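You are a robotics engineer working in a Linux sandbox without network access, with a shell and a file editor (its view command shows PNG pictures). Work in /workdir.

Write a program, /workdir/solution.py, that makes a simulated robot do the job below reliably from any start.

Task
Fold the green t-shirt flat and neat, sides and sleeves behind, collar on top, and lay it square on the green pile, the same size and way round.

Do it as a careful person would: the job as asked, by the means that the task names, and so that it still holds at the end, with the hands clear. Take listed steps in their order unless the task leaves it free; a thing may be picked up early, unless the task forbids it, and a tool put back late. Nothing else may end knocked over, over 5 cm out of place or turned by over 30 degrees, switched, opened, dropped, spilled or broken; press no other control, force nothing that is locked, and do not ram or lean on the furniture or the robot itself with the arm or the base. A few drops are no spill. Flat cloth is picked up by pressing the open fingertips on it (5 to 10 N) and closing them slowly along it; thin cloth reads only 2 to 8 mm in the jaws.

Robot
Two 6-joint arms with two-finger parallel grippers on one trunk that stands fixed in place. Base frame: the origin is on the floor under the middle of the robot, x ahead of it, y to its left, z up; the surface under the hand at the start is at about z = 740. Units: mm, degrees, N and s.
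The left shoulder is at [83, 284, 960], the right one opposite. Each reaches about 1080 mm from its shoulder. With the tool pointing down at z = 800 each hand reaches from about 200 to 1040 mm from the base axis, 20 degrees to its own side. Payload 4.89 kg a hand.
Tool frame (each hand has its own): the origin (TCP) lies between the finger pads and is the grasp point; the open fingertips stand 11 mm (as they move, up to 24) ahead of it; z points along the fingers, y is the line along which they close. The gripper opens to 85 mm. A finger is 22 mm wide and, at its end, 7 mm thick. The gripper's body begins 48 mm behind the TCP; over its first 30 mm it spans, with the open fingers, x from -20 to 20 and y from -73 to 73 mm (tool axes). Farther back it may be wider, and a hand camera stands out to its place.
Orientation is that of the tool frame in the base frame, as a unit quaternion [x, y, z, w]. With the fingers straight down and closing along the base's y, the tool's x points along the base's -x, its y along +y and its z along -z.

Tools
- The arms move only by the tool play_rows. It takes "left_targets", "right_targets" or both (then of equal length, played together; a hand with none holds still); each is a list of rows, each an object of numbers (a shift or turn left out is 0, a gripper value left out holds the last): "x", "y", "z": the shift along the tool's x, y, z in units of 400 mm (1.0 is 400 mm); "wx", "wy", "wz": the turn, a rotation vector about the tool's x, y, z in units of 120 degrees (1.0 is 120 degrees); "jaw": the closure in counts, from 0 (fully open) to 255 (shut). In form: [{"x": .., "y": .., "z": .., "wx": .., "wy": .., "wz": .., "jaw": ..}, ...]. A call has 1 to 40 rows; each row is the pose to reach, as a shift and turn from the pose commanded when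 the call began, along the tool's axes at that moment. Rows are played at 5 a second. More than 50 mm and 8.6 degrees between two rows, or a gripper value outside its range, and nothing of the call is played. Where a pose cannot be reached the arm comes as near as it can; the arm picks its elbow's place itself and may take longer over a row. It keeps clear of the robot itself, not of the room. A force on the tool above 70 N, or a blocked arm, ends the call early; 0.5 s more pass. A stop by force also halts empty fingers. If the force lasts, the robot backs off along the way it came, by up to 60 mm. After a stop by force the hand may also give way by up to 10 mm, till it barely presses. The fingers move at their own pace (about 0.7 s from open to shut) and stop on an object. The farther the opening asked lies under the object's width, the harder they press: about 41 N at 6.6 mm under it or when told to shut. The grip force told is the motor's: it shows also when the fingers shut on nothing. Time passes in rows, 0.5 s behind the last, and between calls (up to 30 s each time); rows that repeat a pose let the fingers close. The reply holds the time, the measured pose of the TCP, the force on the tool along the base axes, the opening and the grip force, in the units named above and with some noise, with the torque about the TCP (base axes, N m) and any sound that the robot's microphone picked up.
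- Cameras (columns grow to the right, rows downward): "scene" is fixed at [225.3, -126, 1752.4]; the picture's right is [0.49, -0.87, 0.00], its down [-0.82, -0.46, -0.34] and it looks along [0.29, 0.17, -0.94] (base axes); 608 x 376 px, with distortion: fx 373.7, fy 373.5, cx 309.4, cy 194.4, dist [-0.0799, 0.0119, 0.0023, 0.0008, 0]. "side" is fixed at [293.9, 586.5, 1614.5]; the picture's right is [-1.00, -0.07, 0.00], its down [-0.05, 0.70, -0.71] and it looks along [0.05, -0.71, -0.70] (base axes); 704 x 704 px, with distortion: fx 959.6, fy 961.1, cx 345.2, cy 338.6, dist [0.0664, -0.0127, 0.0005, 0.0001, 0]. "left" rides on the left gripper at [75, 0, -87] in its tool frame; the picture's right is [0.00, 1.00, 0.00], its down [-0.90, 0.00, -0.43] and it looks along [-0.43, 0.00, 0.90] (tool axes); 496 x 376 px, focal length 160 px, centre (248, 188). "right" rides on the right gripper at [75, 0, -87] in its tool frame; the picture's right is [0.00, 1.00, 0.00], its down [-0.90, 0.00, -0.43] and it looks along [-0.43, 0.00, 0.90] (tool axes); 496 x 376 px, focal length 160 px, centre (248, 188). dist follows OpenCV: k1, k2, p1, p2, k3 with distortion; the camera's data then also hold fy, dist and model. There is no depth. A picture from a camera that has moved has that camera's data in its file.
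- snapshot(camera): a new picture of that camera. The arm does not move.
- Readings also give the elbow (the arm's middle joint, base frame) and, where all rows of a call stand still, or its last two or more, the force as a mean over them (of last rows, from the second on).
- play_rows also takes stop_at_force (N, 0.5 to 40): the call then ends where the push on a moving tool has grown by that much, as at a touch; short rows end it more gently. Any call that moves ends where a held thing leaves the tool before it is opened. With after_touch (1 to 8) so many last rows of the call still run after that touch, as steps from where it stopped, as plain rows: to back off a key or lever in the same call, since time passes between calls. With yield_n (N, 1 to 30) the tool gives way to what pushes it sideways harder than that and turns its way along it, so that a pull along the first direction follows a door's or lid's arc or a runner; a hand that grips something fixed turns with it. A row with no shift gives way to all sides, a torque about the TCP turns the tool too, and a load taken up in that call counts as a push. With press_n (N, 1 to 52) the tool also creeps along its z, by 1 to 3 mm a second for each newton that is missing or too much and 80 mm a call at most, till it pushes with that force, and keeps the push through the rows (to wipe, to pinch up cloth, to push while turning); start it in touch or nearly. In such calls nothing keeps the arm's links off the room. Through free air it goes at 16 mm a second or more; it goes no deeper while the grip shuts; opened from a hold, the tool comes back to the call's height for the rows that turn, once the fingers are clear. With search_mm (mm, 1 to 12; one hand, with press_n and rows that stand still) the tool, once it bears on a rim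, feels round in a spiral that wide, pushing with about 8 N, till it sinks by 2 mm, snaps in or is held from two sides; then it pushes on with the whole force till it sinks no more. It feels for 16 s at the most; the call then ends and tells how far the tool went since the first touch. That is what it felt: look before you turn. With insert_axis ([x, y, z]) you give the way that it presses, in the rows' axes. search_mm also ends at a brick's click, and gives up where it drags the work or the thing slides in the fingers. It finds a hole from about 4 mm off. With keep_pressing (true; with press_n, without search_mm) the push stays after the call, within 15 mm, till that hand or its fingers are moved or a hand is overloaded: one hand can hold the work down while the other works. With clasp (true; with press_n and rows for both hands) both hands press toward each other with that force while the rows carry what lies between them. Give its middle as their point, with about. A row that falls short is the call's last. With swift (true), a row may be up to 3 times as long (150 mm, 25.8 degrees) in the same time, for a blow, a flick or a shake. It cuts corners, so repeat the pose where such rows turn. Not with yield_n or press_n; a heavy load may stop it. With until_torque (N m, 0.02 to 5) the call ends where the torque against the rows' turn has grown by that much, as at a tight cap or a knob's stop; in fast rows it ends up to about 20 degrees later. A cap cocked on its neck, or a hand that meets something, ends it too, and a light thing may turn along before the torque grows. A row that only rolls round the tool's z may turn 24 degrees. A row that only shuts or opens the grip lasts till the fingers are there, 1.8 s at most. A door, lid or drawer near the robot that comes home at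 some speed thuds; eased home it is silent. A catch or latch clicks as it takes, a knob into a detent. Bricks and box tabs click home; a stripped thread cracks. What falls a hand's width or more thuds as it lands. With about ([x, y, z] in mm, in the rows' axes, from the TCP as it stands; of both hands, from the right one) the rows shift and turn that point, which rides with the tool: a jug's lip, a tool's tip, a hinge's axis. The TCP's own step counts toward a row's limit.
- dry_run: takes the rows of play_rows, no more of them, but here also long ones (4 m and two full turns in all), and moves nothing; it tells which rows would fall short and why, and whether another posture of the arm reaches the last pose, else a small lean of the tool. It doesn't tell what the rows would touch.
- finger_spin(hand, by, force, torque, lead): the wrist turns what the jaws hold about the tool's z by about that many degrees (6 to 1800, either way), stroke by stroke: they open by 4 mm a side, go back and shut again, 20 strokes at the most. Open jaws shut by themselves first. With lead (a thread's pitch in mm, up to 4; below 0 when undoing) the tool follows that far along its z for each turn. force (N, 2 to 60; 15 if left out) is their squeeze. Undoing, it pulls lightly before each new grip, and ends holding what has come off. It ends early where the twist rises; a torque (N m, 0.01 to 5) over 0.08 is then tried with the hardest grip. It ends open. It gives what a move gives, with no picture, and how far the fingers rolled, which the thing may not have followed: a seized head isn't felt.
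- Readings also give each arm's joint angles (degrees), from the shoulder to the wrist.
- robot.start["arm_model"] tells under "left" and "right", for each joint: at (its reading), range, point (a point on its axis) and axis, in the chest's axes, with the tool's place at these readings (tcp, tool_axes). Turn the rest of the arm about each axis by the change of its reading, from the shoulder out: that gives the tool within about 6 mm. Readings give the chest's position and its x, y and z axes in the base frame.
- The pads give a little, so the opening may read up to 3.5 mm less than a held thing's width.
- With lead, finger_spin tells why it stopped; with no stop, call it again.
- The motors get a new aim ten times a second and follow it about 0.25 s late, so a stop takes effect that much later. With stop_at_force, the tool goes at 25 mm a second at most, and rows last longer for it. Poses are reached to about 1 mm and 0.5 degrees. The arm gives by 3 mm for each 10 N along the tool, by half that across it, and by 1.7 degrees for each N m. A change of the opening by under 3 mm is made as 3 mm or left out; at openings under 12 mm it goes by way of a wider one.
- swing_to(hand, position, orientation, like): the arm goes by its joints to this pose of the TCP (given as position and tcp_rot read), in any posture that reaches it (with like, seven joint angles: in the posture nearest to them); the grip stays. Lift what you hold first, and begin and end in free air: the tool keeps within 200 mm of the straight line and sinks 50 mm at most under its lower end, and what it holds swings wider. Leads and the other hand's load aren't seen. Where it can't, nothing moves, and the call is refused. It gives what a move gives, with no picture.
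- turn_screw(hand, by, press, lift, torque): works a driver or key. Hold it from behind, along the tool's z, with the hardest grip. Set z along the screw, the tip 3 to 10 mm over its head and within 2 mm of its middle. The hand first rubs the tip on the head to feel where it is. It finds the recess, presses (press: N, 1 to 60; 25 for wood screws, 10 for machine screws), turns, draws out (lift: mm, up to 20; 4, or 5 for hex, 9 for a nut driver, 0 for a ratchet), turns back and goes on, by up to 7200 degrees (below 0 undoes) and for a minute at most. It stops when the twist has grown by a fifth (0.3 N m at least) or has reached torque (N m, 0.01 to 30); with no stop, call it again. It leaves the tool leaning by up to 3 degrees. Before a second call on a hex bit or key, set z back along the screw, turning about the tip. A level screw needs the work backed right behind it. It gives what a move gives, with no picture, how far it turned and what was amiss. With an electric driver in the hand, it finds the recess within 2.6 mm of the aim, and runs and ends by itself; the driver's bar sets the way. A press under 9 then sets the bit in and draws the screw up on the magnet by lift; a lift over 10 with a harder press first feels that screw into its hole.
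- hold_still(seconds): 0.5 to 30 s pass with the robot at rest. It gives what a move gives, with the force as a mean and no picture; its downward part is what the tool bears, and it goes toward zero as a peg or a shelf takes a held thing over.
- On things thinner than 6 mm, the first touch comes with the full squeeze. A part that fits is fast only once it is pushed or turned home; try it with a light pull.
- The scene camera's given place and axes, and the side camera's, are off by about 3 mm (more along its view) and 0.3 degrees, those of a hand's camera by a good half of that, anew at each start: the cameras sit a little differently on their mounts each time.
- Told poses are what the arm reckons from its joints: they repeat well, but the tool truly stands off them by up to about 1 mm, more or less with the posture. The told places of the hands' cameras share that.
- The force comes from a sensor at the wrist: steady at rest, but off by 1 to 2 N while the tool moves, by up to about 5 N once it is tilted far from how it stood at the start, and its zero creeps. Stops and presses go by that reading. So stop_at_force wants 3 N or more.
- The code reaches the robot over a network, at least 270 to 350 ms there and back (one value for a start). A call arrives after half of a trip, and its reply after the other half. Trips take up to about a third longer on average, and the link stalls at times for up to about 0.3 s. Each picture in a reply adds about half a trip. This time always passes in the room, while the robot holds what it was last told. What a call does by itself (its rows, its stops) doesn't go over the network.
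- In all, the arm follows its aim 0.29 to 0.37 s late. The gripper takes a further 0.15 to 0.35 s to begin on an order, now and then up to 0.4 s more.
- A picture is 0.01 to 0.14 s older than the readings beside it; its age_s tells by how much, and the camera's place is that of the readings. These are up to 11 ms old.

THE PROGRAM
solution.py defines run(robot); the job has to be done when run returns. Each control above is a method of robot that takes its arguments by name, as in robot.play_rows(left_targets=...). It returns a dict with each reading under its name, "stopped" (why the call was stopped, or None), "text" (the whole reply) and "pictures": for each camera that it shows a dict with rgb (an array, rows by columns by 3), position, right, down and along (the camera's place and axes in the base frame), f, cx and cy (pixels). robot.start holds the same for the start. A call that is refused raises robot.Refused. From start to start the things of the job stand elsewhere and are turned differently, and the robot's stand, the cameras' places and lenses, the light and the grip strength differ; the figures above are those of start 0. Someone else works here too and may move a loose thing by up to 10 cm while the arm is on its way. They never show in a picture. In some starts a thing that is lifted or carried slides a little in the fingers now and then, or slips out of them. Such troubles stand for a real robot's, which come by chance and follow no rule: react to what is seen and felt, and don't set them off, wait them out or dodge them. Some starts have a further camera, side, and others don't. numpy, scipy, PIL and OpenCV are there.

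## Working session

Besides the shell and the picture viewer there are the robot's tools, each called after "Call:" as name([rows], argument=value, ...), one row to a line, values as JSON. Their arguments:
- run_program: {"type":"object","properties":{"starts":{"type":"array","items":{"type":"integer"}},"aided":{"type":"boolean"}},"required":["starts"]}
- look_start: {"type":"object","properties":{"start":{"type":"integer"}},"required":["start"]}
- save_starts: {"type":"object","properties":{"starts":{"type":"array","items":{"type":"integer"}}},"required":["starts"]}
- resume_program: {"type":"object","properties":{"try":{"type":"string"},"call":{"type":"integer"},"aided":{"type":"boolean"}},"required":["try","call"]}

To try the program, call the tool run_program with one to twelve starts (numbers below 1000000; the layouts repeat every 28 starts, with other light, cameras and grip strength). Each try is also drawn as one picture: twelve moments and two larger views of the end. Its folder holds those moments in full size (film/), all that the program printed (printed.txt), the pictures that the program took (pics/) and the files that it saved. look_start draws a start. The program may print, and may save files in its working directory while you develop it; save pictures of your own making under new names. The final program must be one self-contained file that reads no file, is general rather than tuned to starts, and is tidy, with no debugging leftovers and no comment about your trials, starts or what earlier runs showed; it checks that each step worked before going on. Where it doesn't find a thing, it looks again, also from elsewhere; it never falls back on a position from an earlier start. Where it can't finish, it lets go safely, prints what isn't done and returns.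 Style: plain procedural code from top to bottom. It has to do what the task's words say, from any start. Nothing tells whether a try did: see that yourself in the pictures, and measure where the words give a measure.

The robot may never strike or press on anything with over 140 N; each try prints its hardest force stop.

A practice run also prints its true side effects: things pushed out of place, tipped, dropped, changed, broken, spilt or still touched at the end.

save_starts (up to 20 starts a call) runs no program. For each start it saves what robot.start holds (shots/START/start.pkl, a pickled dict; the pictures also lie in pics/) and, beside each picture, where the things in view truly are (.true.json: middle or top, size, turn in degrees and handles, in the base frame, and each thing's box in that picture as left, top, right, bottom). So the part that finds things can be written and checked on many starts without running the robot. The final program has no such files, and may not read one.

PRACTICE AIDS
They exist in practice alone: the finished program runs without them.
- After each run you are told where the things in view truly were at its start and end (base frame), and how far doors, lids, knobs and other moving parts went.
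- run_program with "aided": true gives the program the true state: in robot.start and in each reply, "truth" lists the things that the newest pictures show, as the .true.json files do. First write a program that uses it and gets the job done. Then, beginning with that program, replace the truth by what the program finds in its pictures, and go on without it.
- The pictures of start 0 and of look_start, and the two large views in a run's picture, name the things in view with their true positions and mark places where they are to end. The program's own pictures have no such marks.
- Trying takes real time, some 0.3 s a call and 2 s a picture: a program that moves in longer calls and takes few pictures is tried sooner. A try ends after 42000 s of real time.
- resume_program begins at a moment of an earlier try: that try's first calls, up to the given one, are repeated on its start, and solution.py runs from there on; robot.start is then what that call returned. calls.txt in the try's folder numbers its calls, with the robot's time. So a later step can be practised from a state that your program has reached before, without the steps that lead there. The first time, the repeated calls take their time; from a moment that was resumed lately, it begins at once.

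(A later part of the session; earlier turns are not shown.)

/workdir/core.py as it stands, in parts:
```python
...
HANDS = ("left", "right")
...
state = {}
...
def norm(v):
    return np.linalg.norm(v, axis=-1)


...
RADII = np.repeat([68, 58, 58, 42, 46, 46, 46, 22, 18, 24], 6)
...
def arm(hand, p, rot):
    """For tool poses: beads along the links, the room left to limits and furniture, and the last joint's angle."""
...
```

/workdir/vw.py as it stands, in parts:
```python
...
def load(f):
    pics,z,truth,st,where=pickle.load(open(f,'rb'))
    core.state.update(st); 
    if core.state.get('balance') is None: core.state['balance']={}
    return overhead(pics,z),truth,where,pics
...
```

```bash
cd /workdir; cat dev.py variants.py calib.py build.sh lay.py mock.py lg.py vw.py hm.py; ls runs/009_start0
```

```text
# ================================================================ dev hooks
import os as _os, sys as _sys, time as _time, pickle as _pickle, traceback as _tb
_run, _overhead, _plan = run, overhead, plan
_D = dict(n=0, v=0, t0=0, truth=None)
def _shirt():
    for t in _D['truth'] or []:
        if t['name'] == 'green t-shirt': return t
def _where():
    return '/'.join(f.name for f in _tb.extract_stack()[:-2] if f.name in globals() and f.name not in ('run', 'play', 'move', 'spread') and not f.name.startswith('_'))
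class _Log:
    def __init__(s, robot): s.robot = robot; s.start = robot.start; s.Refused = robot.Refused
    def __getattr__(s, name):
        def call(**kw):
            r = getattr(s.robot, name)(**kw); _D['n'] += 1
            if r.get('truth'): _D['truth'] = r['truth']
            if 'time' in r:
                P = [arm(h, np.array(r[h + '_position']), Rotation.from_quat(r[h + '_tcp_rot'])) for h in HANDS]
                print(f"#{_D['n']} [{_time.time() - _D['t0']:.0f}s] {_where()} t={r['time']}", *[f"{h[0]} {r[h + '_position']} F{r[h + '_ft_force']} o{r[h + '_opening']}" for h in HANDS], 'gap %.0f' % gap(P[0][0], P[1][0])[0], flush=True)
                extra = [l for l in r['text'].split('\n') if l and not l.startswith(('left_', 'right_', 'time', 'chest', 'left joints', 'right joints'))]
                if extra: print('    !', extra)
            return r
        return call
def overhead(pictures, z=TABLE + 4):
    view = _overhead(pictures, z); w = _where()
    if 'still_there' in w: return view
    _D['v'] += 1; name = 'v%02d' % _D['v']; t = _shirt()
    print('    view', name, 'after call', _D['n'], w, *(['truth', t['own_corners'], 'neck', t['neck'], 'open', t['lies_open'], 'top', t['top_z']] if t else []))
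    _pickle.dump(([{k: v for k, v in p.items() if k != 'whole'} for p in pictures], z, _D['truth'], {k: state.get(k) for k in ('table', 'pile', 'balance')}, w), open(name + '.pkl', 'wb'))
    return view
def plan(ways, holding=(), tilt=0):
    poses, cost = _plan(ways, holding, tilt)
    print('    plan cost %.0f' % cost, *['\n      %s %s' % (h, [(int(arm(h, *q)[1][0]), int(np.degrees(np.arccos(np.clip(-q[1].apply(UP)[2], -1, 1)))), int(roll_of(h, q))) for q in w]) for h, w in poses.items()])
    return poses, cost
def run(robot):
    _sys.stdout = open('log.txt', 'w', buffering=1); _D['t0'] = _time.time(); _D['truth'] = robot.start.get('truth')
    np.set_printoptions(precision=2, suppress=True, legacy='1.25')
    k = int(_os.getcwd().split('start')[-1].split('_')[0]); exec(open('/workdir/variants.py').read(), dict(VAR=VAR, k=k)); print('VAR', VAR)
    print([t for t in _D['truth'] or [] if t['name'].startswith('folded')][:1])
    _run(_Log(robot))
i = k % 28 % 12
skew, sway = [(0, 0), (15, 0), (0, 100)][i % 3]
VAR.update(rounds=6, skew=skew, sway=sway, wipe=i % 2, deep=[9, 3][i // 6], lays=1 + (i // 3) % 2 * (i % 3 < 2), bite=[11, 6][(i // 2) % 2])

import pickle, time
def run(robot):
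    state.update(robot=robot, reading=robot.start, camera={}, balance={}, table=dict(near=100, far=1400, left=950, right=-1050))
    state["pose"] = {hand: measured(hand) for hand in HANDS}
    move({h: [rest_pose(h)] for h in HANDS})
    rng = np.random.default_rng(int(robot.start['left_position'][0] * 10)); out = []; t0 = time.time()
    while len(out) < 220 and time.time() - t0 < 420:
        c = np.array([rng.uniform(300, 900), rng.uniform(-600, 550), rng.choice([770, 820, rng.uniform(770, 1280)])])
        line, sep = rng.uniform(-20, 110), rng.uniform(110, 330); goals = {}
        for h in HANDS:
            o = stances(h, c + SIDE[h] * at(toward(line), 0) * sep / 2, line + 180 * rng.integers(-1, 2) + 90 * (rng.random() < 0.25))
            i = np.argmin(o['cost'] + rng.uniform(0, 6, len(o['cost'])) + 100 * (o['room'] < 12)); goals[h] = o['p'][i], o['rot'][i]
        A = [arm(h, *goals[h]) for h in HANDS]
        if min(A[0][1][0], A[1][1][0]) < 12 or gap(A[0][0], A[1][0])[0] > 25: continue
        ways = {h: [shifted(goals[h], SIDE[h] * (at(toward(line), 0) * 70 + [0, 60, 0])), goals[h]] for h in HANDS}
        P = paced({h: w[:1] for h, w in ways.items()}, 90); n = len(P['left'][0])
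        if n > 26: continue
        T = {h: [(P[h][0][i], P[h][1][i]) for i in range(n)] + [(ways[h][0][0] + (goals[h][0] - ways[h][0][0]) * t, goals[h][1]) for t in np.linspace(0, 1, 15)[1:]] for h in HANDS}
        rows = {}
        for h in HANDS:
            p0, R0 = state['pose'][h]
            rows[h + '_targets'] = [dict(zip(("x", "y", "z", "wx", "wy", "wz"), map(float, [*(R0.inv().apply(p - p0) / 400), *((R0.inv() * R).as_rotvec(degrees=True) / 120)]))) for p, R in T[h]]
        try: text = robot.dry_run(**rows)['text']
        except robot.Refused as e: text = 'REFUSED ' + str(e)
        out.append(({h: (np.array([q[0] for q in T[h]]), np.array([q[1].as_quat() for q in T[h]])) for h in HANDS}, n, text))
        if len(out) < 4: print(n, text[:700])
        pickle.dump(out, open('calib.pkl', 'wb'))
    print(len(out))
cat /workdir/core.py /workdir/dev.py > /workdir/solution.py
import json,glob,pickle,numpy as np,core
from core import *
NEAR={0:188,1:182,2:290,3:346,4:336,5:530,6:588,7:288,8:192,9:244,11:394,15:244,23:338,13:536,12:490}
def setup(k):
    t=json.load(open(glob.glob(f'/workdir/shots/{k}/pics/*scene.true.json')[0]))['things']
    p=[x for x in t if x['name'].startswith('folded')][0]; heap=np.array(t[0]['centre'][:2])
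    near=NEAR.get(k,max(185,heap[0]-215))
    state['table']=dict(near=near,far=near+700,left=heap[1]+600,right=heap[1]-800)
    state['pile']=dict(centre=np.array(p['centre'][:2]),ahead=toward(p['yaw']+90),length=244,width=215,top=781)
    return heap
def report(poses):
    L,R=[[arm(h,*q) for q in poses[h]] for h in HANDS]
    return 'roomL',[int(a[1][0]) for a in L],'roomR',[int(a[1][0]) for a in R],'gap',[int(gap(a[0],b[0])[0]) for a,b in zip(L,R)]
if __name__=='__main__':
    for k in range(28):
        setup(k); pile=state['pile']; a=pile['ahead']; g=bearing(a)+90; place=work_place()
        ways={h:[(at(place+xy(SIDE[h]*90,245),742),90)]+[(at(pile['centre']+a*u+SIDE[h]*90*left_of(a),781+z),g+90) for u,z in ((135,250),(30,140),(-106,22))] for h in HANDS}
        poses,c=plan(ways); print(k,state['table']['near'],place.round(),'%.0f'%c,*report(poses))
    for k in (0,1,2,3,4,5,6,11,15,23,13):
        setup(k); place=work_place()
        for line in (0,15):
            ways={h:[(at(place+xy(SIDE[h]*160,0),742),90)]+[(at(place+xy(0,u)+SIDE[h]*160*toward(line*(z>300)),740+z),90) for u,z in ((570,490),(400,380),(250,200),(14,12))] for h in HANDS}
            poses,c=plan(ways); print(k,line,place.round(),'%.0f'%c,*report(poses))
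"""Kinematic stand-in for the robot: catches programming errors before a slow run. The table shows recorded views."""
import pickle, sys, os, json, numpy as np, cv2
from scipy.spatial.transform import Rotation as Rot
sys.path.insert(0,'/workdir')
import solution as s
class Robot:
    class Refused(Exception): pass
    def __init__(me,k):
        me.start=pickle.load(open(f'/workdir/shots/{k}/start.pkl','rb'))
        f=[f for f in os.listdir(f'/workdir/shots/{k}/pics') if 'scene' in f and 'true' in f][0]
        me.truth=json.load(open(f'/workdir/shots/{k}/pics/'+f))['things']; me.start['truth']=me.truth
        me.pose={h:(np.array(me.start[h+'_position']),Rot.from_quat(me.start[h+'_tcp_rot'])) for h in ('left','right')}; me.t=0
        me.cam={}; me.open={'left':85.,'right':85.}; me.stage=0
        for h in me.pose:
            pic=me.start['pictures'][h]; p,R=me.pose[h]
            me.cam[h]={k:R.inv().apply(np.array(pic[k])-(p if k=='position' else 0)) for k in ('position','right','down','along')}
        me.pile=[t for t in me.truth if t['name'].startswith('folded')][0]; me.heap=np.array(me.truth[0]['centre'][:2])
        me.near=({0:188,1:182,2:290,3:346,4:336,5:530,6:588,7:288,8:192,9:244,11:394,15:244,23:338,13:536,12:490}.get(k%28,me.heap[0]-215),me.heap[1]+600)
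    def world(me):
        im=np.zeros((660,1000,3),np.float32)+[120,118,115]; near,left=me.near; G=s.GRID
        im[(G[...,0]>near)&(G[...,0]<near+700)&(G[...,1]<left)&(G[...,1]>left-1400)]=s.WOOD; im=np.ascontiguousarray(im,np.float32)
        def poly(pts,o,a,c=(55,88,62)):
            u=s.toward(a); cv2.fillPoly(im,[(s.to_pixels(np.array([o+p[0]*u+p[1]*s.left_of(u) for p in pts]))*16).astype(np.int32)],c,shift=4)
        box=lambda a,b,w:[(a,-w),(b,-w),(b,w),(a,w)]
        def packet(o,a): poly(box(-122,122,107),o,a); poly([(-40,-25),(30,0),(-40,25)],o,a,(230,160,50)); poly(box(-70,-48,36),o,a,(220,220,215))
        packet(np.array(me.pile['centre'][:2]),me.pile['yaw']+90); me.flat=im.copy()
        im[:]=0
        half=[(0,172),(290,172),(290,215),(400,272),(445,175),(470,55),(455,0)]; full=half+[(u,-v) for u,v in half[::-1]]
        st=me.stage
        if st==0: poly([(-90,0),(-60,-90),(20,-110),(100,-30),(60,60),(0,150),(-40,60)],me.heap,0)
        else:
            H=s.work_place()
            if me.open['left']<10 and st==1: poly([(100,-60),(100,60),(500,40),(500,-40)],np.array([max(near+200,520),max(H[1],-200)]),90)
            elif st==1: poly([(0,-270),(0,270),(-20,270),(-330,-100)] if me.apex else box(-330,0,168),np.array([min(max(near+15,370)+460,975),H[1]+260]),0)
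            elif st==2 and me.apex: poly(box(-330,0,168),np.array([min(max(near+15,370)+460,975),H[1]+260]),0)
            else:
                st-=me.apex
                if st==2: poly(full,H,90)
                if st==3: poly([(u,max(v,-107)) for u,v in full],H,90)
                if st==4: poly([(u,np.clip(v,-107,107)) for u,v in full],H,90)
                if st==5: poly([(max(u,225),np.clip(v,-107,107)) for u,v in full],H,90)
        return im
    apex=0
    def reply(me):
        r=dict(stopped=None,text='',time=round(me.t,1),pictures={})
        for h,(p,R) in me.pose.items():
            r[h+'_position']=np.round(p,1).tolist(); r[h+'_tcp_rot']=R.as_quat().tolist(); r[h+'_ft_force']=[0,0,0]; r[h+'_opening']=me.open[h]; r[h+'_ft_torque']=[0,0,0]
        return r
    def play_rows(me,left_targets=None,right_targets=None,swift=False,**kw):
        if left_targets and right_targets: assert len(left_targets)==len(right_targets)
        for h,t in (('left',left_targets),('right',right_targets)):
            if not t: continue
            if 'stop_at_force' in kw: t=t[:max(1,len(t)//2)]
            assert 1<=len(t)<=40; p0,R0=me.pose[h]; p,R=p0,R0; n=len(t)
            for q in t:
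                p1=p0+R0.apply(np.array([q.get(k,0) for k in 'xyz'])*400); R1=R0*Rot.from_rotvec(np.radians(np.array([q.get('w'+k,0) for k in 'xyz'])*120))
                m=3 if swift else 1
                assert np.linalg.norm(p1-p)<=50*m and np.degrees((R.inv()*R1).magnitude())<=8.6*m,(np.linalg.norm(p1-p),np.degrees((R.inv()*R1).magnitude()))
                assert 0<=q.get('jaw',0)<=255
                if 'jaw' in q:
                    if h=='left' and q['jaw']==255 and me.open[h]>10: me.stage+=1
                    me.open[h]=3. if q['jaw']==255 else 30.
                p,R=p1,R1
            me.pose[h]=(p,R)
        me.t+=n*.2+.8; return me.reply()
    def hold_still(me,seconds): me.t+=seconds; return me.reply()
    def snapshot(me,camera):
        pic=dict(me.start['pictures'][camera])
        if camera in me.pose:
            p,R=me.pose[camera]
            for k,v in me.cam[camera].items(): pic[k]=(R.apply(v)+(p if k=='position' else 0)).tolist()
            H,W=pic['rgb'].shape[:2]; v,u=np.mgrid[0:H,0:W]; shirt=me.world()
            d=np.array(pic['along'])+((u-pic['cx'])/pic['f'])[...,None]*np.array(pic['right'])+((v-pic['cy'])/pic['f'])[...,None]*np.array(pic['down'])
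            def at(im,z):
                P=np.array(pic['position'])+d*((z-pic['position'][2])/np.minimum(d[...,2],-1e-3))[...,None]; q=s.to_pixels(P[...,:2]).astype(np.float32)
                return cv2.remap(im,q[...,0],q[...,1],cv2.INTER_NEAREST)
            base=me.flat.copy(); pm=~((base==s.WOOD).all(-1)|(base[...,0]==120)); pile=base*pm[...,None]; base[pm]=s.WOOD
            out=at(base,740)
            for im,z in ((shirt,744),(pile.astype(np.float32),781)):
                o=at(im,z); out=np.where(o.sum(-1,keepdims=True)>0,o,out)
            pic['rgb']=cv2.GaussianBlur(out,(0,0),.6).astype(np.uint8)
        return dict(stopped=None,text='',pictures={camera:pic},truth=me.truth)
if __name__=='__main__':
    k=int(sys.argv[1]); os.makedirs(f'/tmp/m_start{k}',exist_ok=True); os.chdir(f'/tmp/m_start{k}')
    r=Robot(k); r.apex=int(sys.argv[2]) if len(sys.argv)>2 else 0; s.run(r)
import sys,re
f=sys.argv[1]; a=int(sys.argv[2]) if len(sys.argv)>2 else 0; b=int(sys.argv[3]) if len(sys.argv)>3 else 9999
n=0
for l in open(f'runs/{f}/log.txt'):
    m=re.match(r'#(\d+)',l)
    if m: n=int(m.group(1))
    if not a<=n<=b or l.startswith('      ') : continue
    if m and ' travel ' in l: continue
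    l=re.sub(r'(-?\d+)\.\d(?=[,\]])',r'\1',l.rstrip()); l=l.replace(', ',',')
    print(l[:190])
import sys, pickle, glob, re, cv2, numpy as np, core
from core import *
def load(f):
    pics,z,truth,st,where=pickle.load(open(f,'rb'))
    core.state.update(st); 
    if core.state.get('balance') is None: core.state['balance']={}
    return overhead(pics,z),truth,where,pics
def tile(f,half=330,size=330,centre=None):
    view,truth,where,pics=load(f)
    t=[x for x in truth or [] if x['name']=='green t-shirt']
    im=np.clip(view['image']*1.3,0,255).astype(np.uint8)[...,::-1].copy()
    c=centre
    if c is None:
        m=shirt_in(view) if state.get('pile') else None
        if where=='' or 'check' in where or m is None: c=state['pile']['centre'] if state.get('pile') else xy(700,0)
        else: c=(GRID[m].min(0)+GRID[m].max(0))/2
    k=size/(2*half/PIXEL)
    px=to_pixels(np.array(c,float))
    M=np.array([[k,0,size/2-k*px[0]],[0,k,size/2-k*px[1]]],np.float32)
    out=cv2.warpAffine(im,M,(size,size),flags=cv2.INTER_CUBIC)
    def P(p): q=to_pixels(np.array(p[:2],float)); return tuple(int(v) for v in (M[:,:2]@q+M[:,2]))
    if t:
        for i,p in enumerate(t[0]['own_corners']): cv2.circle(out,P(p),3,(0,0,255) if i<2 else (255,0,255),-1); cv2.putText(out,str(i),P(p),0,.4,(255,255,255),1)
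        cv2.circle(out,P(t[0]['neck']),3,(255,255,0),-1)
    if state.get('pile'): cv2.polylines(out,[np.array([P(p) for p in pile_corners()])],True,(0,255,255),1)
    cv2.putText(out,re.sub(r'runs/|start|.pkl','',f)+' '+where[-22:],(3,12),0,.38,(0,255,255),1)
    return out
if __name__=='__main__':
    out,cols,half,size=sys.argv[1],*map(int,sys.argv[2:5])
    fs=[]
    for a in sys.argv[5:]:
        if ':' in a:
            d,i,j=a.split(':'); L=sorted(glob.glob(f'runs/{d}/v*.pkl'))[int(i) if i else None:int(j) if j else None]; fs+=L+[None]*((-len(L))%cols if len(L)>1 else 0)
        else: fs+=sorted(glob.glob(a))
    ims=[tile(f,half,size) if f else np.zeros((size,size,3),np.uint8) for f in fs]
    ims+=[np.zeros((size,size,3),np.uint8)]*((-len(ims))%cols)
    cv2.imwrite(f'pics/{out}.png',np.vstack([np.hstack(ims[i:i+cols]) for i in range(0,len(ims),cols)]))
import sys, pickle, cv2, numpy as np, core
from core import *
def heights(pics, centre, half=170, z0=735, z1=850, win=4.0):
    g=np.arange(half,-half-1,-2.0); P=np.stack(np.meshgrid(g,g,indexing='ij'),-1)+centre
    pp=[]
    for p in pics:
        a=np.log(p['rgb'].astype(np.float32).sum(-1)+10); a=cv2.GaussianBlur(a,(0,0),.6)-cv2.GaussianBlur(a,(0,0),3); a/=np.sqrt(cv2.GaussianBlur(a*a,(0,0),4))+1e-3
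        pp.append(dict(p,rgb=a))
    zs=np.arange(z0,z1,1.0); C=[]
    for z in zs:
        S=[sample(p,np.dstack([P,np.full(P.shape[:2],z)]).astype(np.float32)) for p in pp]
        c=0;n=0
        for i in range(len(S)):
            for j in range(i):
                w=S[i][1]&S[j][1]; c=c+S[i][0]*S[j][0]*w; n=n+w
        C.append(cv2.GaussianBlur((c/np.maximum(n,1)).astype(np.float32),(0,0),win))
    C=gaussian_filter1d(np.array(C),1.5,axis=0); H=cv2.medianBlur(zs[C.argmax(0)].astype(np.float32),5)
    im=0;n=0
    for p in pics:
        s,w=sample(p,np.dstack([P,H]).astype(np.float32)); im=im+s*w[...,None]; n=n+w
    return H,C.max(0),im/np.maximum(n,1)[...,None],P
if __name__=='__main__':
    out=[]
    for k in (0,1,2,3):
        a=pickle.load(open(f'runs/007_start{k}/v04.pkl','rb')); 
        b=pickle.load(open(f'runs/007_start{k}/v06.pkl','rb'))
        print([ (p['name'],np.round(p['position'])) for p in a[0]+b[0]])
calib.pkl
calls.txt
film
film.png
pics
printed.txt
solution.py
```

```bash
cd /workdir; cat > c1.py <<'E'
import pickle,re,collections,numpy as np,core
from core import *
state['table']=dict(near=100,far=1400,left=950,right=-1050)
D=[]
for k in range(4): D+=pickle.load(open(f'runs/009_start{k}/calib.pkl','rb'))
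print(len(D))
C=collections.Counter()
for T,n,text in D:
    C[re.sub(r'[-\d.]+','N',re.sub(r'(\d+, )+','',text))[:260]]+=1
for t,c in C.most_common(14): print(c,repr(t))
for T,n,text in D[:60]:
    if 'other arm' in text: print(n,text[:500].replace('\n',' | ')); 
E
python3 c1.py | cut -c1-520 | head -40
```

```text
871
487 'every row is in reach'
140 'right hand would fall short: row N (row N: joint N at its end (N is at the shoulder); short by N mm and N degrees; another posture of the arm reaches the last pose)'
61 'left hand would fall short: row N (row N: the arm would meet the other arm; short by N mm and N degrees; another posture of the arm reaches the last pose)\nright hand would fall short: row N (row N: the arm would meet the other arm; short by N mm and N degrees;'
53 'left hand would fall short: row N (row N: the arm would meet the other arm; short by N mm and N degrees; another posture of the arm reaches the last pose)'
37 'left hand would fall short: row N (row N: joint N at its end (N is at the shoulder); short by N mm and N degrees; another posture of the arm reaches the last pose)'
30 "right hand would fall short: row N (row N: the arm would meet the robot's body; short by N mm and N degrees; another posture of the arm reaches the last pose)"
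29 'right hand would fall short: row N (row N: the arm would meet the other arm; short by N mm and N degrees; another posture of the arm reaches the last pose)'
12 'left hand would fall short: row N (row N: joint N at its end (N is at the shoulder); short by N mm and N degrees; another posture of the arm reaches the last pose)\nright hand would fall short: row N (row N: joint N at its end (N is at the shoulder); short by N'
7 'right hand would fall short: row N (row N: the arm would meet the other arm; short by N mm and N degrees; no clear posture reaches the last pose from here; it does with the tool turned by [N] degrees about the base axes)'
4 'left hand would fall short: row N (row N: joint N at its end (N is at the shoulder); short by N mm and N degrees; another posture of the arm reaches the last pose)\nright hand would fall short: row N (row N: the arm would meet the other arm; short by N mm and N'
3 'left hand would fall short: row N (row N: the arm would meet the other arm; short by N mm and N degrees; another posture of the arm reaches the last pose)\nright hand would fall short: row N (row N: joint N at its end (N is at the shoulder); short by N mm and N'
3 "left hand would fall short: row N (row N: the arm would meet the other arm; short by N mm and N degrees; another posture of the arm reaches the last pose)\nright hand would fall short: row N (row N: the arm would meet the robot's body; short by N mm and N degre"
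2 'right hand would fall short: row N (row N: the arm would meet the other arm; short by N mm and N degrees; no clear posture reaches the last pose from here)'
2 'right hand would fall short: row N (row N: joint N at its end (N is at the shoulder); short by N mm and N degrees; no clear posture reaches the last pose from here; it does with the tool turned by [N] degrees about the base axes)'
14 left hand would fall short: row 27 (row 27: the arm would meet the other arm; short by 5.0 mm and 0.0 degrees; another posture of the arm reaches the last pose)
11 right hand would fall short: row 10, 11, 12, 13, 14, 15 (row 10: the arm would meet the other arm; short by 13.0 mm and 2.0 degrees; another posture of the arm reaches the last pose)
13 right hand would fall short: row 22 (row 22: the arm would meet the other arm; short by 5.0 mm and 0.0 degrees; another posture of the arm reaches the last pose)
13 left hand would fall short: row 26, 27 (row 26: the arm would meet the other arm; short by 6.0 mm and 0.0 degrees; another posture of the arm reaches the last pose)
14 left hand would fall short: row 13, 14, 15, 16, 17, 18, 19, 20, 21, 22, 23, 24, 25, 26, 27, 28 (row 13: the arm would meet the other arm; short by 27.0 mm and 345.0 degrees; another posture of the arm reaches the last pose) | right hand would fall short: row 12 (row 12: the arm would meet the other arm; short by 4.0 mm and 0.0 degrees; another posture of the arm reaches the last pose)
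14 left hand would fall short: row 28 (row 28: the arm would meet the other arm; short by 4.0 mm and 0.0 degrees; another posture of the arm reaches the last pose) | right hand would fall short: row 13, 14, 15, 16, 17, 18, 19, 20, 21, 22, 23, 24, 25, 26, 27, 28 (row 13: joint 6 at its end (1 is at the shoulder); short by 6.0 mm and 40.0 degrees; another posture of the arm reaches the last pose)
13 left hand would fall short: row 26, 27 (row 26: the arm would meet the other arm; short by 8.0 mm and 0.0 degrees; another posture of the arm reaches the last pose) | right hand would fall short: row 25, 26 (row 25: the arm would meet the other arm; short by 5.0 mm and 0.0 degrees; another posture of the arm reaches the last pose)
13 left hand would fall short: row 26 (row 26: the arm would meet the other arm; short by 5.0 mm and 0.0 degrees; another posture of the arm reaches the last pose) | right hand would fall short: row 11, 12, 13, 14, 15, 16, 17, 18, 19, 20 (row 11: the arm would meet the other arm; short by 32.0 mm and 0.0 degrees; another posture of the arm reaches the last pose)
```

```bash
cd /workdir; cat > c1.py <<'E'
import pickle,re,collections,numpy as np,core
from core import *
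np.set_printoptions(linewidth=200,precision=0,suppress=True)
state['table']=dict(near=100,far=1400,left=950,right=-1050)
D=[]
for k in range(4): D+=pickle.load(open(f'runs/009_start{k}/calib.pkl','rb'))
names='base upper elbow fore w1 w2 body bar fing cam'.split()
def pairs(a,b):
    d=norm(a[:,:,None]-b[:,None])-RADII[:,None]-RADII
    return d.reshape(-1,10,6,10,6).min((2,4))
OK=[];BAD=[];J=collections.defaultdict(list)
for T,n,text in D:
    A={h:arm(h,T[h][0],Rotation.from_quat(T[h][1])) for h in HANDS}
    G=pairs(A['left'][0],A['right'][0])
    F=[(int(m.group(2)),m.group(1),m.group(3),float(m.group(4))) for m in re.finditer(r'(\w+) hand would fall short: [^(]*\(row (\d+): (.*?); short by ([\d.]+) mm',text)]
    first=min([f[0] for f in F]+[99])
    OK.append(G[:max(first-3,0)])
    for f in F:
        if f[0]==first:
            i=first-1
            if 'other arm' in f[2]: BAD.append((G[i],f[3],first>n+1,G[max(i-1,0)]))
            else: J[f[2][:7]+f[2][-12:]+f[1]].append((A[f[1]][1][i],A[f[1]][2][i],first>n+1,T[f[1]][0][i],f[3]))
            if 'other arm' in f[2]: break
OK=np.concatenate(OK)
print('ok min per pair'); print(np.minimum(OK.min(0),OK.min(0).T)[2:,2:])
print(names[2:])
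for fine in (True,False):
  print('fine',fine)
  R=collections.defaultdict(list)
  for G,s,f,_ in BAD:
    if f!=fine: continue
    i,j=np.unravel_index(np.argmin(G[2:,2:]),(8,8)); R[tuple(sorted((names[i+2],names[j+2])))].append(round(G[2:,2:].min()))
  for k,v in R.items(): print(k,sorted(v))
for k,v in J.items():
    print(k,len(v)); 
    for x in v[:12]: print('   ',x)
pickle.dump((OK,BAD),open('/tmp/okbad.pkl','wb'))
E
python3 c1.py | cut -c1-300
```

```text
ok min per pair
[[167. 110.  31.  31.  16.  -6.  41.  43.]
 [110. 108. -19. -23. -38.  19.  66.  39.]
 [ 31. -19. -52. -90. -77. -22.   1. -46.]
 [ 31. -23. -90. -82. -83. -24.  -3. -57.]
 [ 16. -38. -77. -83. -72. -27.  -2. -54.]
 [ -6.  19. -22. -24. -27. -20.   9. -40.]
 [ 41.  66.   1.  -3.  -2.   9.  42. -26.]
 [ 43.  39. -46. -57. -54. -40. -26. -45.]]
['elbow', 'fore', 'w1', 'w2', 'body', 'bar', 'fing', 'cam']
fine True
('w1', 'w2') [-17, -15]
('body', 'w2') [-20, -20, -19, -19, -18, -18, -17, -16, -16, -16, -15, -15, -15, -15, -14, -14, -14, -14, -13, -13, -12, -12, -12, -12, -12, -11, -11, -11, -11, -10, -9, -9, -9, -9, -4, -3, 134]
('body', 'cam') [-36, -30, -27, -19, 34]
('w2', 'w2') [-23, -19, -19, -18, -17, -16, -16, -15, -15, -15, -14, -14, -13, -12, -12, -12, -11, -11, -11, 121]
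('body', 'body') [-17, -17, -16]
('bar', 'fore') [18]
('elbow', 'w2') [10, 103]
('fing', 'w2') [-12]
('bar', 'body') [1]
('cam', 'w2') [-13, -13, -6, -6, -2]
('body', 'w1') [-16, -15]
('bar', 'w2') [1]
('body', 'fore') [1]
fine False
('body', 'w2') [-24, 71, 76, 108, 123, 125, 126, 126, 130, 135, 141, 158, 160, 163, 173]
('bar', 'elbow') [-19, 31, 31, 44, 63]
('body', 'elbow') [-29, -12, -3, 0, 3, 13, 14, 17, 17, 29, 30, 30, 38, 61, 63, 85, 93, 115, 148, 148, 154, 159, 163, 174, 174, 181, 190, 194, 195, 206, 206, 207, 209, 210, 258]
('cam', 'w2') [-9, 167, 186, 187]
('w2', 'w2') [91, 120, 140, 146, 175, 180]
('bar', 'w2') [4]
('elbow', 'w2') [24, 26]
('w1', 'w2') [110]
('cam', 'elbow') [17, 17, 34, 43]
('body', 'w1') [-7]
joint 3he shoulder)left 21
    (np.float64(-29.756324277148906), np.float64(158.8997549415913), False, array([942., -50., 796.]), 12.0)
    (np.float64(12.436399413707363), np.float64(-153.93208971246204), False, array([ 926., -157.,  803.]), 44.0)
    (np.float64(-27.818607146564773), np.float64(158.75279154155845), False, array([1019.,  241.,  796.]), 10.0)
    (np.float64(52.67630897628362), np.float64(-145.81010341605187), False, array([ 640., -302., 1286.]), 41.0)
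    (np.float64(-31.627435557941226), np.float64(158.06395796969744), False, array([1025.,  170.,  851.]), 16.0)
    (np.float64(45.80227132907328), np.float64(-152.60118404327687), False, array([ 756., -187.,  796.]), 12.0)
    (np.float64(-26.375049975035267), np.float64(-29.77653810612145), False, array([1060.,  128.,  796.]), 9.0)
    (np.float64(-26.147922316632503), np.float64(-14.640510169214044), False, array([953., 255., 815.]), 8.0)
    (np.float64(5.0861989494682405), np.float64(-166.30460035017725), False, array([1014.,  102.,  794.]), 16.0)
    (np.float64(12.5725446785965), np.float64(-152.94033633086056), False, array([ 760., -144., 1193.]), 19.0)
    (np.float64(-27.25155669293531), np.float64(131.73496493453877), False, array([1079.,   51.,  844.]), 10.0)
    (np.float64(-32.50470020657292), np.float64(-139.15843114543034), False, array([1078.,  286.,  988.]), 17.0)
joint 6he shoulder)left 23
    (np.float64(64.25829136846653), np.float64(146.5805695438445), False, array([486., 549., 804.]), 2.0)
    (np.float64(44.16773056821782), np.float64(153.2774231439274), False, array([639., 587., 804.]), 2.0)
    (np.float64(52.724121209363375), np.float64(-150.4252929302122), False, array([495.,  40., 866.]), 5.0)
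    (np.float64(84.70031913941148), np.float64(139.76656028686284), False, array([508., 583., 853.]), 3.0)
    (np.float64(2.1634716915264676), np.float64(-167.27884276949118), False, array([835., 123., 795.]), 2.0)
    (np.float64(37.346167870206955), np.float64(-155.55127737659768), False, array([655., -29., 804.]), 4.0)
    (np.float64(101.2123168109365), np.float64(-133.83601602542618), False, array([ 534., -390.,  852.]), 8.0)
    (np.float64(76.00141260623843), np.float64(142.66619579792052), False, array([540., 594., 804.]), 3.0)
    (np.float64(14.510669279484887), np.float64(-163.1631102401717), False, array([623.,  86., 804.]), 3.0)
    (np.float64(41.6564298937036), np.float64(-143.28551638241106), False, array([ 650., -285.,  804.]), 6.0)
    (np.float64(69.84634198493), np.float64(144.71788600502333), False, array([477., 553., 846.]), 1.0)
    (np.float64(2.3401386143495984), np.float64(-161.81431782097064), False, array([823., -40., 852.]), 3.0)
joint 6he shoulder)right 156
    (np.float64(62.41570021646743), np.float64(130.75860921823966), False, array([298., 217., 803.]), 8.0)
    (np.float64(47.55802918480799), np.float64(152.147323605064), False, array([ 562.,   -0., 1113.]), 5.0)
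    (np.float64(109.02440761028168), np.float64(123.61840637082919), False, array([322., 153., 912.]), 10.0)
    (np.float64(-20.01652772196647), np.float64(174.67217590732216), False, array([ 384., -198.,  804.]), 3.0)
    (np.float64(7.444652008551913), np.float64(165.5184493304827), False, array([ 297., -215.,  845.]), 3.0)
    (np.float64(11.624956820985688), np.float64(157.93034755772467), False, array([ 289., -228.,  867.]), 3.0)
    (np.float64(41.38426431045343), np.float64(154.20524522984886), False, array([610., 110., 822.]), 5.0)
    (np.float64(67.95456893663172), np.float64(145.34847702112276), False, array([532.,  95., 805.]), 6.0)
    (np.float64(23.510025770054114), np.float64(142.0082095035266), False, array([ 230., -139.,  867.]), 6.0)
    (np.float64(73.5796742676722), np.float64(128.6075496769439), False, array([379., 372., 805.]), 9.0)
    (np.float64(72.33163726872985), np.float64(143.88945424375672), False, array([ 456.,   89., 1149.]), 6.0)
    (np.float64(46.44311816683242), np.float64(152.51896061105586), False, array([631.,  27., 821.]), 5.0)
the armrobot's bodyright 33
    (np.float64(-36.57610075581454), np.float64(-136.7508008491441), False, array([ 188., -341.,  808.]), 8.0)
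    (np.float64(15.420246956524068), np.float64(134.95695383124647), False, array([ 169., -337., 1040.]), 12.0)
    (np.float64(-15.647522310488938), np.float64(-163.54685699307853), False, array([196., 182., 796.]), 21.0)
    (np.float64(-93.97629990695263), np.float64(170.71307737991404), False, array([ 256., -298.,  853.]), 13.0)
    (np.float64(-61.82376610042117), np.float64(-134.04851945029233), False, array([ 308., -374.,  804.]), 13.0)
    (np.float64(-35.49525565344666), np.float64(-100.71620715015798), False, array([ 214., -433.,  873.]), 13.0)
    (np.float64(-48.33568477099243), np.float64(-96.54440751899769), False, array([ 318., -439.,  794.]), 8.0)
    (np.float64(-73.31407151073445), np.float64(89.9671968031297), False, array([ 208., -222.,  845.]), 6.0)
    (np.float64(-66.91904729749209), np.float64(-170.8489152624806), False, array([ 290., -374.,  854.]), 16.0)
    (np.float64(-2.5847497148070886), np.float64(-159.50374315669274), False, array([209., -48., 796.]), 7.0)
    (np.float64(3.602631789947509), np.float64(-165.90404815879165), False, array([214., 203., 795.]), 11.0)
    (np.float64(-48.0175330144929), np.float64(170.96218359342697), False, array([ 260., -463.,  796.]), 4.0)
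```

```bash
cd /workdir; cat > c2.py <<'E'
exec(open('c1.py').read().split('OK=[]')[0])
mins=[]
for T,n,text in D:
    A={h:arm(h,T[h][0],Rotation.from_quat(T[h][1])) for h in HANDS}
    G=pairs(A['left'][0],A['right'][0])[:,2:,2:]; g=G.min((1,2))
    if text.startswith('every'):
        i,j=np.unravel_index(np.argmin(G.min(0)),(8,8))
        mins.append(g.min())
        if g.min()<-28: print(n,names[i+2],names[j+2],g[n-3:].round(),T['left'][0][-1].round(),T['right'][0][-1].round())
print(np.histogram(mins,[-100,-60,-40,-30,-20,-10,0,10,30]))
k=0
for T,n,text in D:
    A={h:arm(h,T[h][0],Rotation.from_quat(T[h][1])) for h in HANDS}
    G=pairs(A['left'][0],A['right'][0])[:,2:,2:]; g=G.min((1,2))
    F=[(int(m.group(2)),m.group(1),m.group(3),float(m.group(4))) for m in re.finditer(r'(\w+) hand would fall short: [^(]*\(row (\d+): (.*?); short by ([\d.]+) mm',text)]
    if F and 'other' in min(F)[2] and g[min(F)[0]-1]>60 and k<8:
        k+=1; i=min(F)[0]-1; print(n,min(F),g.round(),'\n   ',text[:200],T['left'][0][i],T['right'][0][i],A['left'][2][i],A['right'][2][i],A['left'][1][i],A['right'][1][i])
E
python3 c2.py | cut -c1-330 | head -70
```

```text
11 w2 body [198. 169. 148. 132. 117. 101.  85.  69.  53.  37.  22.   6. -10. -25. -41. -56. -70.] [474. 484. 845.] [365. 411. 845.]
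12 body w2 [174. 141. 128. 114. 100.  86.  73.  59.  45.  32.  19.   7.  -5. -14. -19. -24. -38.] [ 579. -155. 1210.] [ 412. -185. 1209.]
10 w2 body [ 92.  28.   6.  -4. -14. -24. -34. -43. -51. -59. -64. -70. -73. -79. -82. -77. -74.] [966.  48. 795.] [799. 107. 795.]
13 cam bar [214. 178. 164. 149. 135. 120. 105.  90.  76.  61.  46.  32.  17.   3. -11. -23. -29.] [ 822. -208.  795.] [ 700. -253.  795.]
14 cam body [260. 220. 201. 183. 165. 147. 128. 110.  93.  75.  57.  40.  24.   8.  -4. -22. -39.] [735.  18. 795.] [765. -98. 795.]
13 w2 body [135. 113.  92.  96.  85.  74.  63.  52.  42.  31.  20.   9.  -2. -13. -24. -34. -44.] [884. 204. 845.] [740. 231. 846.]
12 cam body [195. 163. 149. 135. 122. 108.  94.  80.  66.  53.  39.  25.  11.  -3. -16. -30. -44.] [ 507. -410.  846.] [ 398. -424.  845.]
13 w1 w2 [ 35.  15.  19.   9.  -0.  -9. -18. -26. -32. -38. -45. -51. -60. -71. -81. -90. -82.] [414. 305. 930.] [306. 340. 931.]
10 w1 cam [165. 125. 114. 103.  92.  81.  70.  59.  48.  37.  27.  16.   6.  -5. -15. -24. -34.] [ 739. -180. 1137.] [ 477. -126. 1137.]
9 cam cam [286. 224. 195. 177. 159. 140. 122. 104.  86.  68.  50.  32.  15.  -2. -17. -25. -30.] [ 479. -194.  846.] [ 521. -345.  844.]
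11 w2 w2 [201. 156. 137. 123. 108.  94.  79.  65.  50.  36.  22.   8.  -6. -20. -35. -49. -62.] [503. 388. 795.] [289. 310. 796.]
9 w2 w2 [139.  72.  49.  38.  28.  17.   6.  -4. -14. -24. -34. -44. -53. -60. -66. -72. -78.] [653. 158. 967.] [542. 188. 966.]
9 w2 body [167.  94.  62.  51.  39.  28.  17.   7.  -3. -13. -21. -32. -41. -50. -61. -71. -77.] [590. 186. 796.] [481. 185. 795.]
13 cam bar [217. 179. 164. 149. 134. 119. 103.  88.  73.  58.  42.  27.  12.  -3. -18. -33. -40.] [ 821. -229.  795.] [ 697. -283.  796.]
11 cam body [160. 116. 100.  86.  73.  59.  46.  32.  19.   6.  -7. -18. -27. -30. -31. -31. -36.] [ 620.   73. 1279.] [ 500.   60. 1279.]
9 cam cam [295. 235. 208. 189. 171. 153. 135. 116.  98.  80.  62.  44.  26.   8. -10. -26. -34.] [438.  51. 795.] [381. -98. 794.]
13 w2 body [175. 133. 114. 101.  88.  75.  62.  50.  37.  25.  12.  -0. -13. -25. -38. -51. -62.] [ 744.   43. 1228.] [ 594.    7. 1225.]
13 w2 body [206. 165. 146. 131. 116. 101.  87.  72.  58.  43.  29.  13.  -2. -17. -31. -45. -58.] [946.  42. 794.] [743. -67. 794.]
9 body cam [316. 253. 223. 205. 186. 168. 149. 131. 112.  94.  75.  57.  38.  20.   2. -17. -35.] [556. 327. 845.] [534. 217. 845.]
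11 body cam [214. 168. 146. 130. 114.  98.  82.  66.  50.  35.  21.   8.  -2. -10. -17. -26. -42.] [ 483. -199.  844.] [ 394. -275.  846.]
13 w2 w2 [106.  76.  68.  57.  46.  35.  24.  13.   2.  -9. -20. -31. -42. -53. -63. -73. -82.] [696. 227. 855.] [540. 267. 855.]
13 w1 w2 [ 82.  77.  84.  74.  64.  55.  46.  37.  28.  20.  13.   6.  -0.  -8. -17. -27. -35.] [529. 294. 795.] [335. 349. 795.]
11 cam cam [252. 209. 189. 172. 155. 137. 120. 103.  86.  69.  52.  35.  18.   1. -16. -30. -35.] [815. 234. 794.] [720. 134. 795.]
10 w2 body [232. 188. 169. 151. 134. 117. 100.  84.  68.  53.  39.  27.  17.   5. -12. -29. -45.] [ 362. -279. 1099.] [ 314. -383. 1100.]
9 cam cam [288. 225. 196. 177. 159. 140. 122. 103.  84.  66.  47.  29.  10.  -8. -27. -45. -44.] [ 370. -254.  845.] [ 368. -412.  845.]
10 w2 w2 [175. 117.  88.  77.  65.  54.  44.  33.  23.  13.   2.  -8. -18. -29. -40. -51. -61.] [488.  93. 844.] [361.  89. 846.]
10 w2 w2 [131.  93.  87.  75.  63.  52.  40.  29.  18.   8.  -3. -12. -21. -29. -36. -40. -41.] [783. 185. 795.] [608. 199. 795.]
11 cam body [219. 173. 152. 135. 119. 103.  87.  71.  55.  40.  25.  11.  -1. -10. -17. -25. -34.] [531. -39. 795.] [ 440. -111.  795.]
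12 w2 w1 [ 88.  79.  85.  75.  65.  55.  46.  38.  30.  22.  15.   5.  -5. -15. -25. -33. -40.] [545. 340. 796.] [341. 358. 795.]
13 cam bar [237. 199. 184. 169. 153. 137. 121. 105.  89.  74.  58.  42.  26.  11.  -5. -20. -33.] [ 828. -169.  796.] [ 707. -239.  795.]
9 body cam [309. 246. 215. 197. 179. 161. 144. 126. 108.  91.  74.  58.  41.  23.   5. -13. -31.] [633. 331. 947.] [668. 219. 947.]
11 cam cam [255. 211. 190. 173. 155. 138. 121. 103.  86.  69.  51.  34.  17.   1. -15. -27. -33.] [850.  30. 845.] [756. -88. 845.]
9 cam cam [287. 224. 194. 176. 157. 139. 120. 102.  83.  65.  47.  29.  11.  -7. -23. -33. -35.] [ 314. -116.  795.] [ 334. -247.  794.]
9 cam body [280. 213. 182. 165. 148. 131. 114.  97.  81.  64.  47.  30.  12.  -5. -22. -38. -54.] [ 434. -245.  919.] [ 359. -323.  918.]
11 cam cam [267. 226. 206. 189. 172. 155. 138. 121. 104.  87.  69.  52.  35.  19.   2. -14. -28.] [679.  55. 845.] [558. -75. 845.]
11 w2 body [223. 182. 165. 152. 139. 127. 115.  99.  84.  68.  53.  38.  23.   8.  -6. -19. -31.] [525. 482. 795.] [378. 375. 795.]
8 w2 body [166. 118. 108.  98.  88.  79.  69.  59.  49.  39.  30.  20.  10.   0.  -9. -19. -28.] [ 425. -113. 1079.] [ 287.  -63. 1078.]
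13 w2 body [114.  76.  60.  49.  37.  26.  15.   4.  -7. -18. -28. -38. -47. -54. -58. -59. -62.] [469. 292. 846.] [319. 315. 844.]
13 w2 body [149. 115. 103.  92.  80.  68.  57.  45.  34.  22.  11.  -1. -12. -24. -35. -46. -58.] [ 528. -109.  845.] [381. -90. 846.]
11 body body [249. 194. 168. 151. 133. 116.  99.  82.  65.  47.  30.  13.  -4. -21. -38. -56. -72.] [ 551.   33. 1285.] [ 477.  -44. 1286.]
13 w2 body [239. 196. 175. 159. 143. 127. 111.  94.  78.  62.  46.  29.  13.  -3. -20. -36. -52.] [770. -75. 845.] [ 638. -183.  846.]
13 w2 body [174. 139. 126. 112.  99.  85.  72.  59.  45.  32.  19.   5.  -8. -21. -34. -47. -60.] [719. 130. 845.] [598. 114. 844.]
9 cam cam [257. 192. 162. 144. 125. 107.  88.  70.  52.  33.  15.  -3. -21. -36. -38. -37. -35.] [674. -71. 796.] [ 703. -185.  795.]
11 w2 body [132.  92.  71.  60.  48.  37.  26.  14.   3.  -7. -18. -28. -37. -45. -54. -63. -70.] [897.  88. 796.] [725. 111. 795.]
13 w2 w2 [190. 159. 148. 134. 121. 108.  95.  82.  69.  56.  43.  30.  18.   5.  -8. -21. -34.] [692.  -8. 794.] [530. -27. 795.]
14 w2 body [172. 149. 142. 129. 117. 105.  93.  81.  68.  56.  44.  32.  20.   8.  -4. -16. -28.] [ 760.    5. 1097.] [ 564.   14. 1096.]
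11 w2 body [ 93.  45.  33.  24.  14.   4.  -6. -15. -24. -33. -41. -48. -54. -61. -65. -72. -78.] [958. -20. 795.] [756.  51. 795.]
13 w2 body [ 87.  50.  38.  26.  15.   4.  -8. -19. -30. -41. -52. -62. -72. -77. -74. -70. -74.] [ 741. -214.  796.] [ 601. -190.  796.]
8 cam cam [292. 218. 183. 164. 146. 127. 109.  90.  72.  53.  35.  17.  -1. -19. -34. -34. -34.] [306. 124. 845.] [326.  -3. 844.]
13 w2 w2 [109.  80.  73.  62.  51.  39.  28.  17.   6.  -5. -16. -27. -38. -48. -58. -66. -71.] [728. 104. 844.] [574. 132. 845.]
14 w2 body [ 95.  68.  61.  50.  39.  28.  16.   5.  -6. -17. -27. -38. -48. -57. -64. -68. -67.] [813. 132. 795.] [676. 163. 795.]
13 w2 w2 [117. 102. 102.  91.  81.  71.  60.  50.  40.  30.  21.  11.   2.  -8. -17. -25. -33.] [559. 247. 796.] [360. 312. 795.]
12 w2 w2 [127.  82.  65.  54.  44.  33.  22.  12.   2.  -8. -18. -27. -36. -43. -50. -58. -65.] [613. 127. 816.] [505. 150. 814.]
12 body cam [217. 178. 163. 147. 132. 117. 101.  86.  71.  56.  41.  26.  11.  -3. -16. -25. -28.] [576. -75. 795.] [ 464. -126.  796.]
9 cam cam [291. 230. 201. 183. 164. 146. 127. 109.  91.  72.  54.  36.  18.   1. -15. -27. -32.] [333. 352. 796.] [322. 189. 794.]
13 w2 body [156. 108.  89.  78.  68.  58.  49.  40.  31.  24.  18.   9.  -1. -11. -19. -31. -42.] [948. -30. 901.] [762. -17. 901.]
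10 cam cam [258. 206. 182. 164. 146. 128. 110.  93.  75.  57.  40.  22.   5. -11. -25. -30. -33.] [ 611. -231.  844.] [ 530. -363.  846.]
14 w2 w2 [204. 174. 161. 146. 131. 116. 102.  87.  72.  57.  42.  27.  12.  -2. -17. -32. -46.] [551. 401. 795.] [370. 321. 795.]
9 body cam [287. 228. 199. 181. 163. 145. 127. 110.  92.  74.  57.  39.  23.   7.  -6. -20. -37.] [634. 209. 846.] [582.  91. 846.]
13 cam body [271. 223. 201. 183. 164. 146. 128. 110.  92.  74.  57.  39.  22.   7.  -7. -14. -30.] [826.   9. 845.] [ 801. -103.  846.]
13 cam body [271. 225. 204. 185. 167. 149. 131. 113.  95.  77.  59.  42.  26.  10.  -3. -16. -34.] [614. 174. 794.] [594.  65. 794.]
12 cam cam [139. 129. 109.  97.  85.  73.  60.  48.  36.  24.  12.   1. -10. -20. -28. -36. -39.] [ 724. -371.  794.] [ 602. -364.  795.]
9 cam cam [269. 205. 174. 156. 137. 119. 100.  82.  64.  45.  27.   9.  -9. -26. -38. -41. -41.] [698.  57. 845.] [670. -70. 844.]
10 cam cam [283. 232. 208. 190. 172. 153. 135. 117.  99.  81.  63.  45.  27.  10.  -8. -25. -37.] [757.  68. 794.] [686. -80. 795.]
13 body cam [148. 143. 146. 134. 122. 110.  98.  86.  74.  61.  48.  35.  22.   9.  -3. -16. -29.] [ 794. -274.  845.] [ 625. -276.  845.]
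13 body body [213. 177. 161. 146. 131. 117. 103.  88.  74.  60.  46.  32.  19.   5.  -8. -21. -34.] [ 673. -297.  796.] [ 577. -331.  796.]
14 w2 w2 [140. 119. 104.  92.  80.  68.  56.  44.  33.  21.  10.  -1. -12. -22. -31. -41. -50.] [850. 130. 795.] [710. 133. 796.]
14 w2 body [106.  91.  87.  75.  64.  53.  41.  30.  19.   8.  -2. -13. -22. -32. -40. -46. -49.] [ 843.   65. 1075.] [ 603.   93. 1074.]
13 w2 w2 [ 92.  64.  58.  48.  38.  27.  17.   6.  -4. -14. -24. -34. -44. -54. -63. -71. -75.] [618. 167. 823.] [485. 211. 823.]
14 w2 body [127.  95.  83.  71.  58.  45.  33.  20.   8.  -5. -17. -30. -42. -55. -67. -78. -83.] [725. 139. 846.] [539. 138. 845.]
```

```bash
cd /workdir; for k in 12 13 14 15 16 17 18 19 20 21 22 23; do echo "$k: $(ls runs/008_start$k/v*.pkl | wc -l) views; $(grep -o 'spread\|draw_out/pinch t\|lay_by_apex/lay_by_tips/hang_and_lay t\|lay_by_hem/hang_and_lay t\|fold_side/fold/let_go\|fold_hem/fold/let_go\|put_on_pile/let_go' runs/008_start$k/log.txt | uniq | sed 's/lay_by_apex.*/A/;s/lay_by_hem.*/H/;s/draw_out.*/D/;s/fold_side.*/S/;s/fold_hem.*/F/;s/put_on.*/P/' | tr '\n' ' ') $(grep '^#' runs/008_start$k/log.txt | tail -1 | cut -c1-60)"; done; python3 vw.py m1 6 330 300 008_start14:6: 008_start18:6: 008_start22:6:
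```

```text
12: 17 views; D H D A  #110 [6243s] lay_by_apex/lay_by_tips/hang_and_lay/let_go t=2
13: 14 views; D H S F P  #91 [4147s] look_at_pile/travel t=209.9 l [471.2, 469.3, 107
14: 13 views; D H S F P  #83 [4764s] look_at_pile/travel t=196.7 l [470.7, 469.9, 108
15: 13 views; D H  #104 [5724s] lay_by_hem/hang_and_lay/let_go t=256.2 l [725.1
16: 13 views; D H D A  #96 [5876s] lay_by_apex/lay_by_tips/hang_and_lay/let_go t=22
17: 13 views; D H S F P  #89 [5378s] look_at_pile/travel t=207.5 l [291.3, -339.7, 84
18: 13 views; D H S F P  #83 [4696s] look_at_pile/travel t=191.9 l [470.7, 469.3, 108
19: 15 views; D H D H D A  #109 [6602s] lay_by_apex/lay_by_tips/hang_and_lay/let_go t=2
20: 13 views; D A H D  #94 [6132s] draw_out/lay_by_tips/hang_and_lay/let_go t=226.5
21: 13 views; D A H D A  #95 [5746s] lay_by_apex/lay_by_tips/hang_and_lay/let_go t=22
22: 15 views; D H S F P  #98 [5609s] look_at_pile/travel t=238.5 l [470.3, 470.3, 108
23: 15 views; D H D A  #101 [6490s] lay_by_apex/lay_by_tips/hang_and_lay/let_go t=2
```

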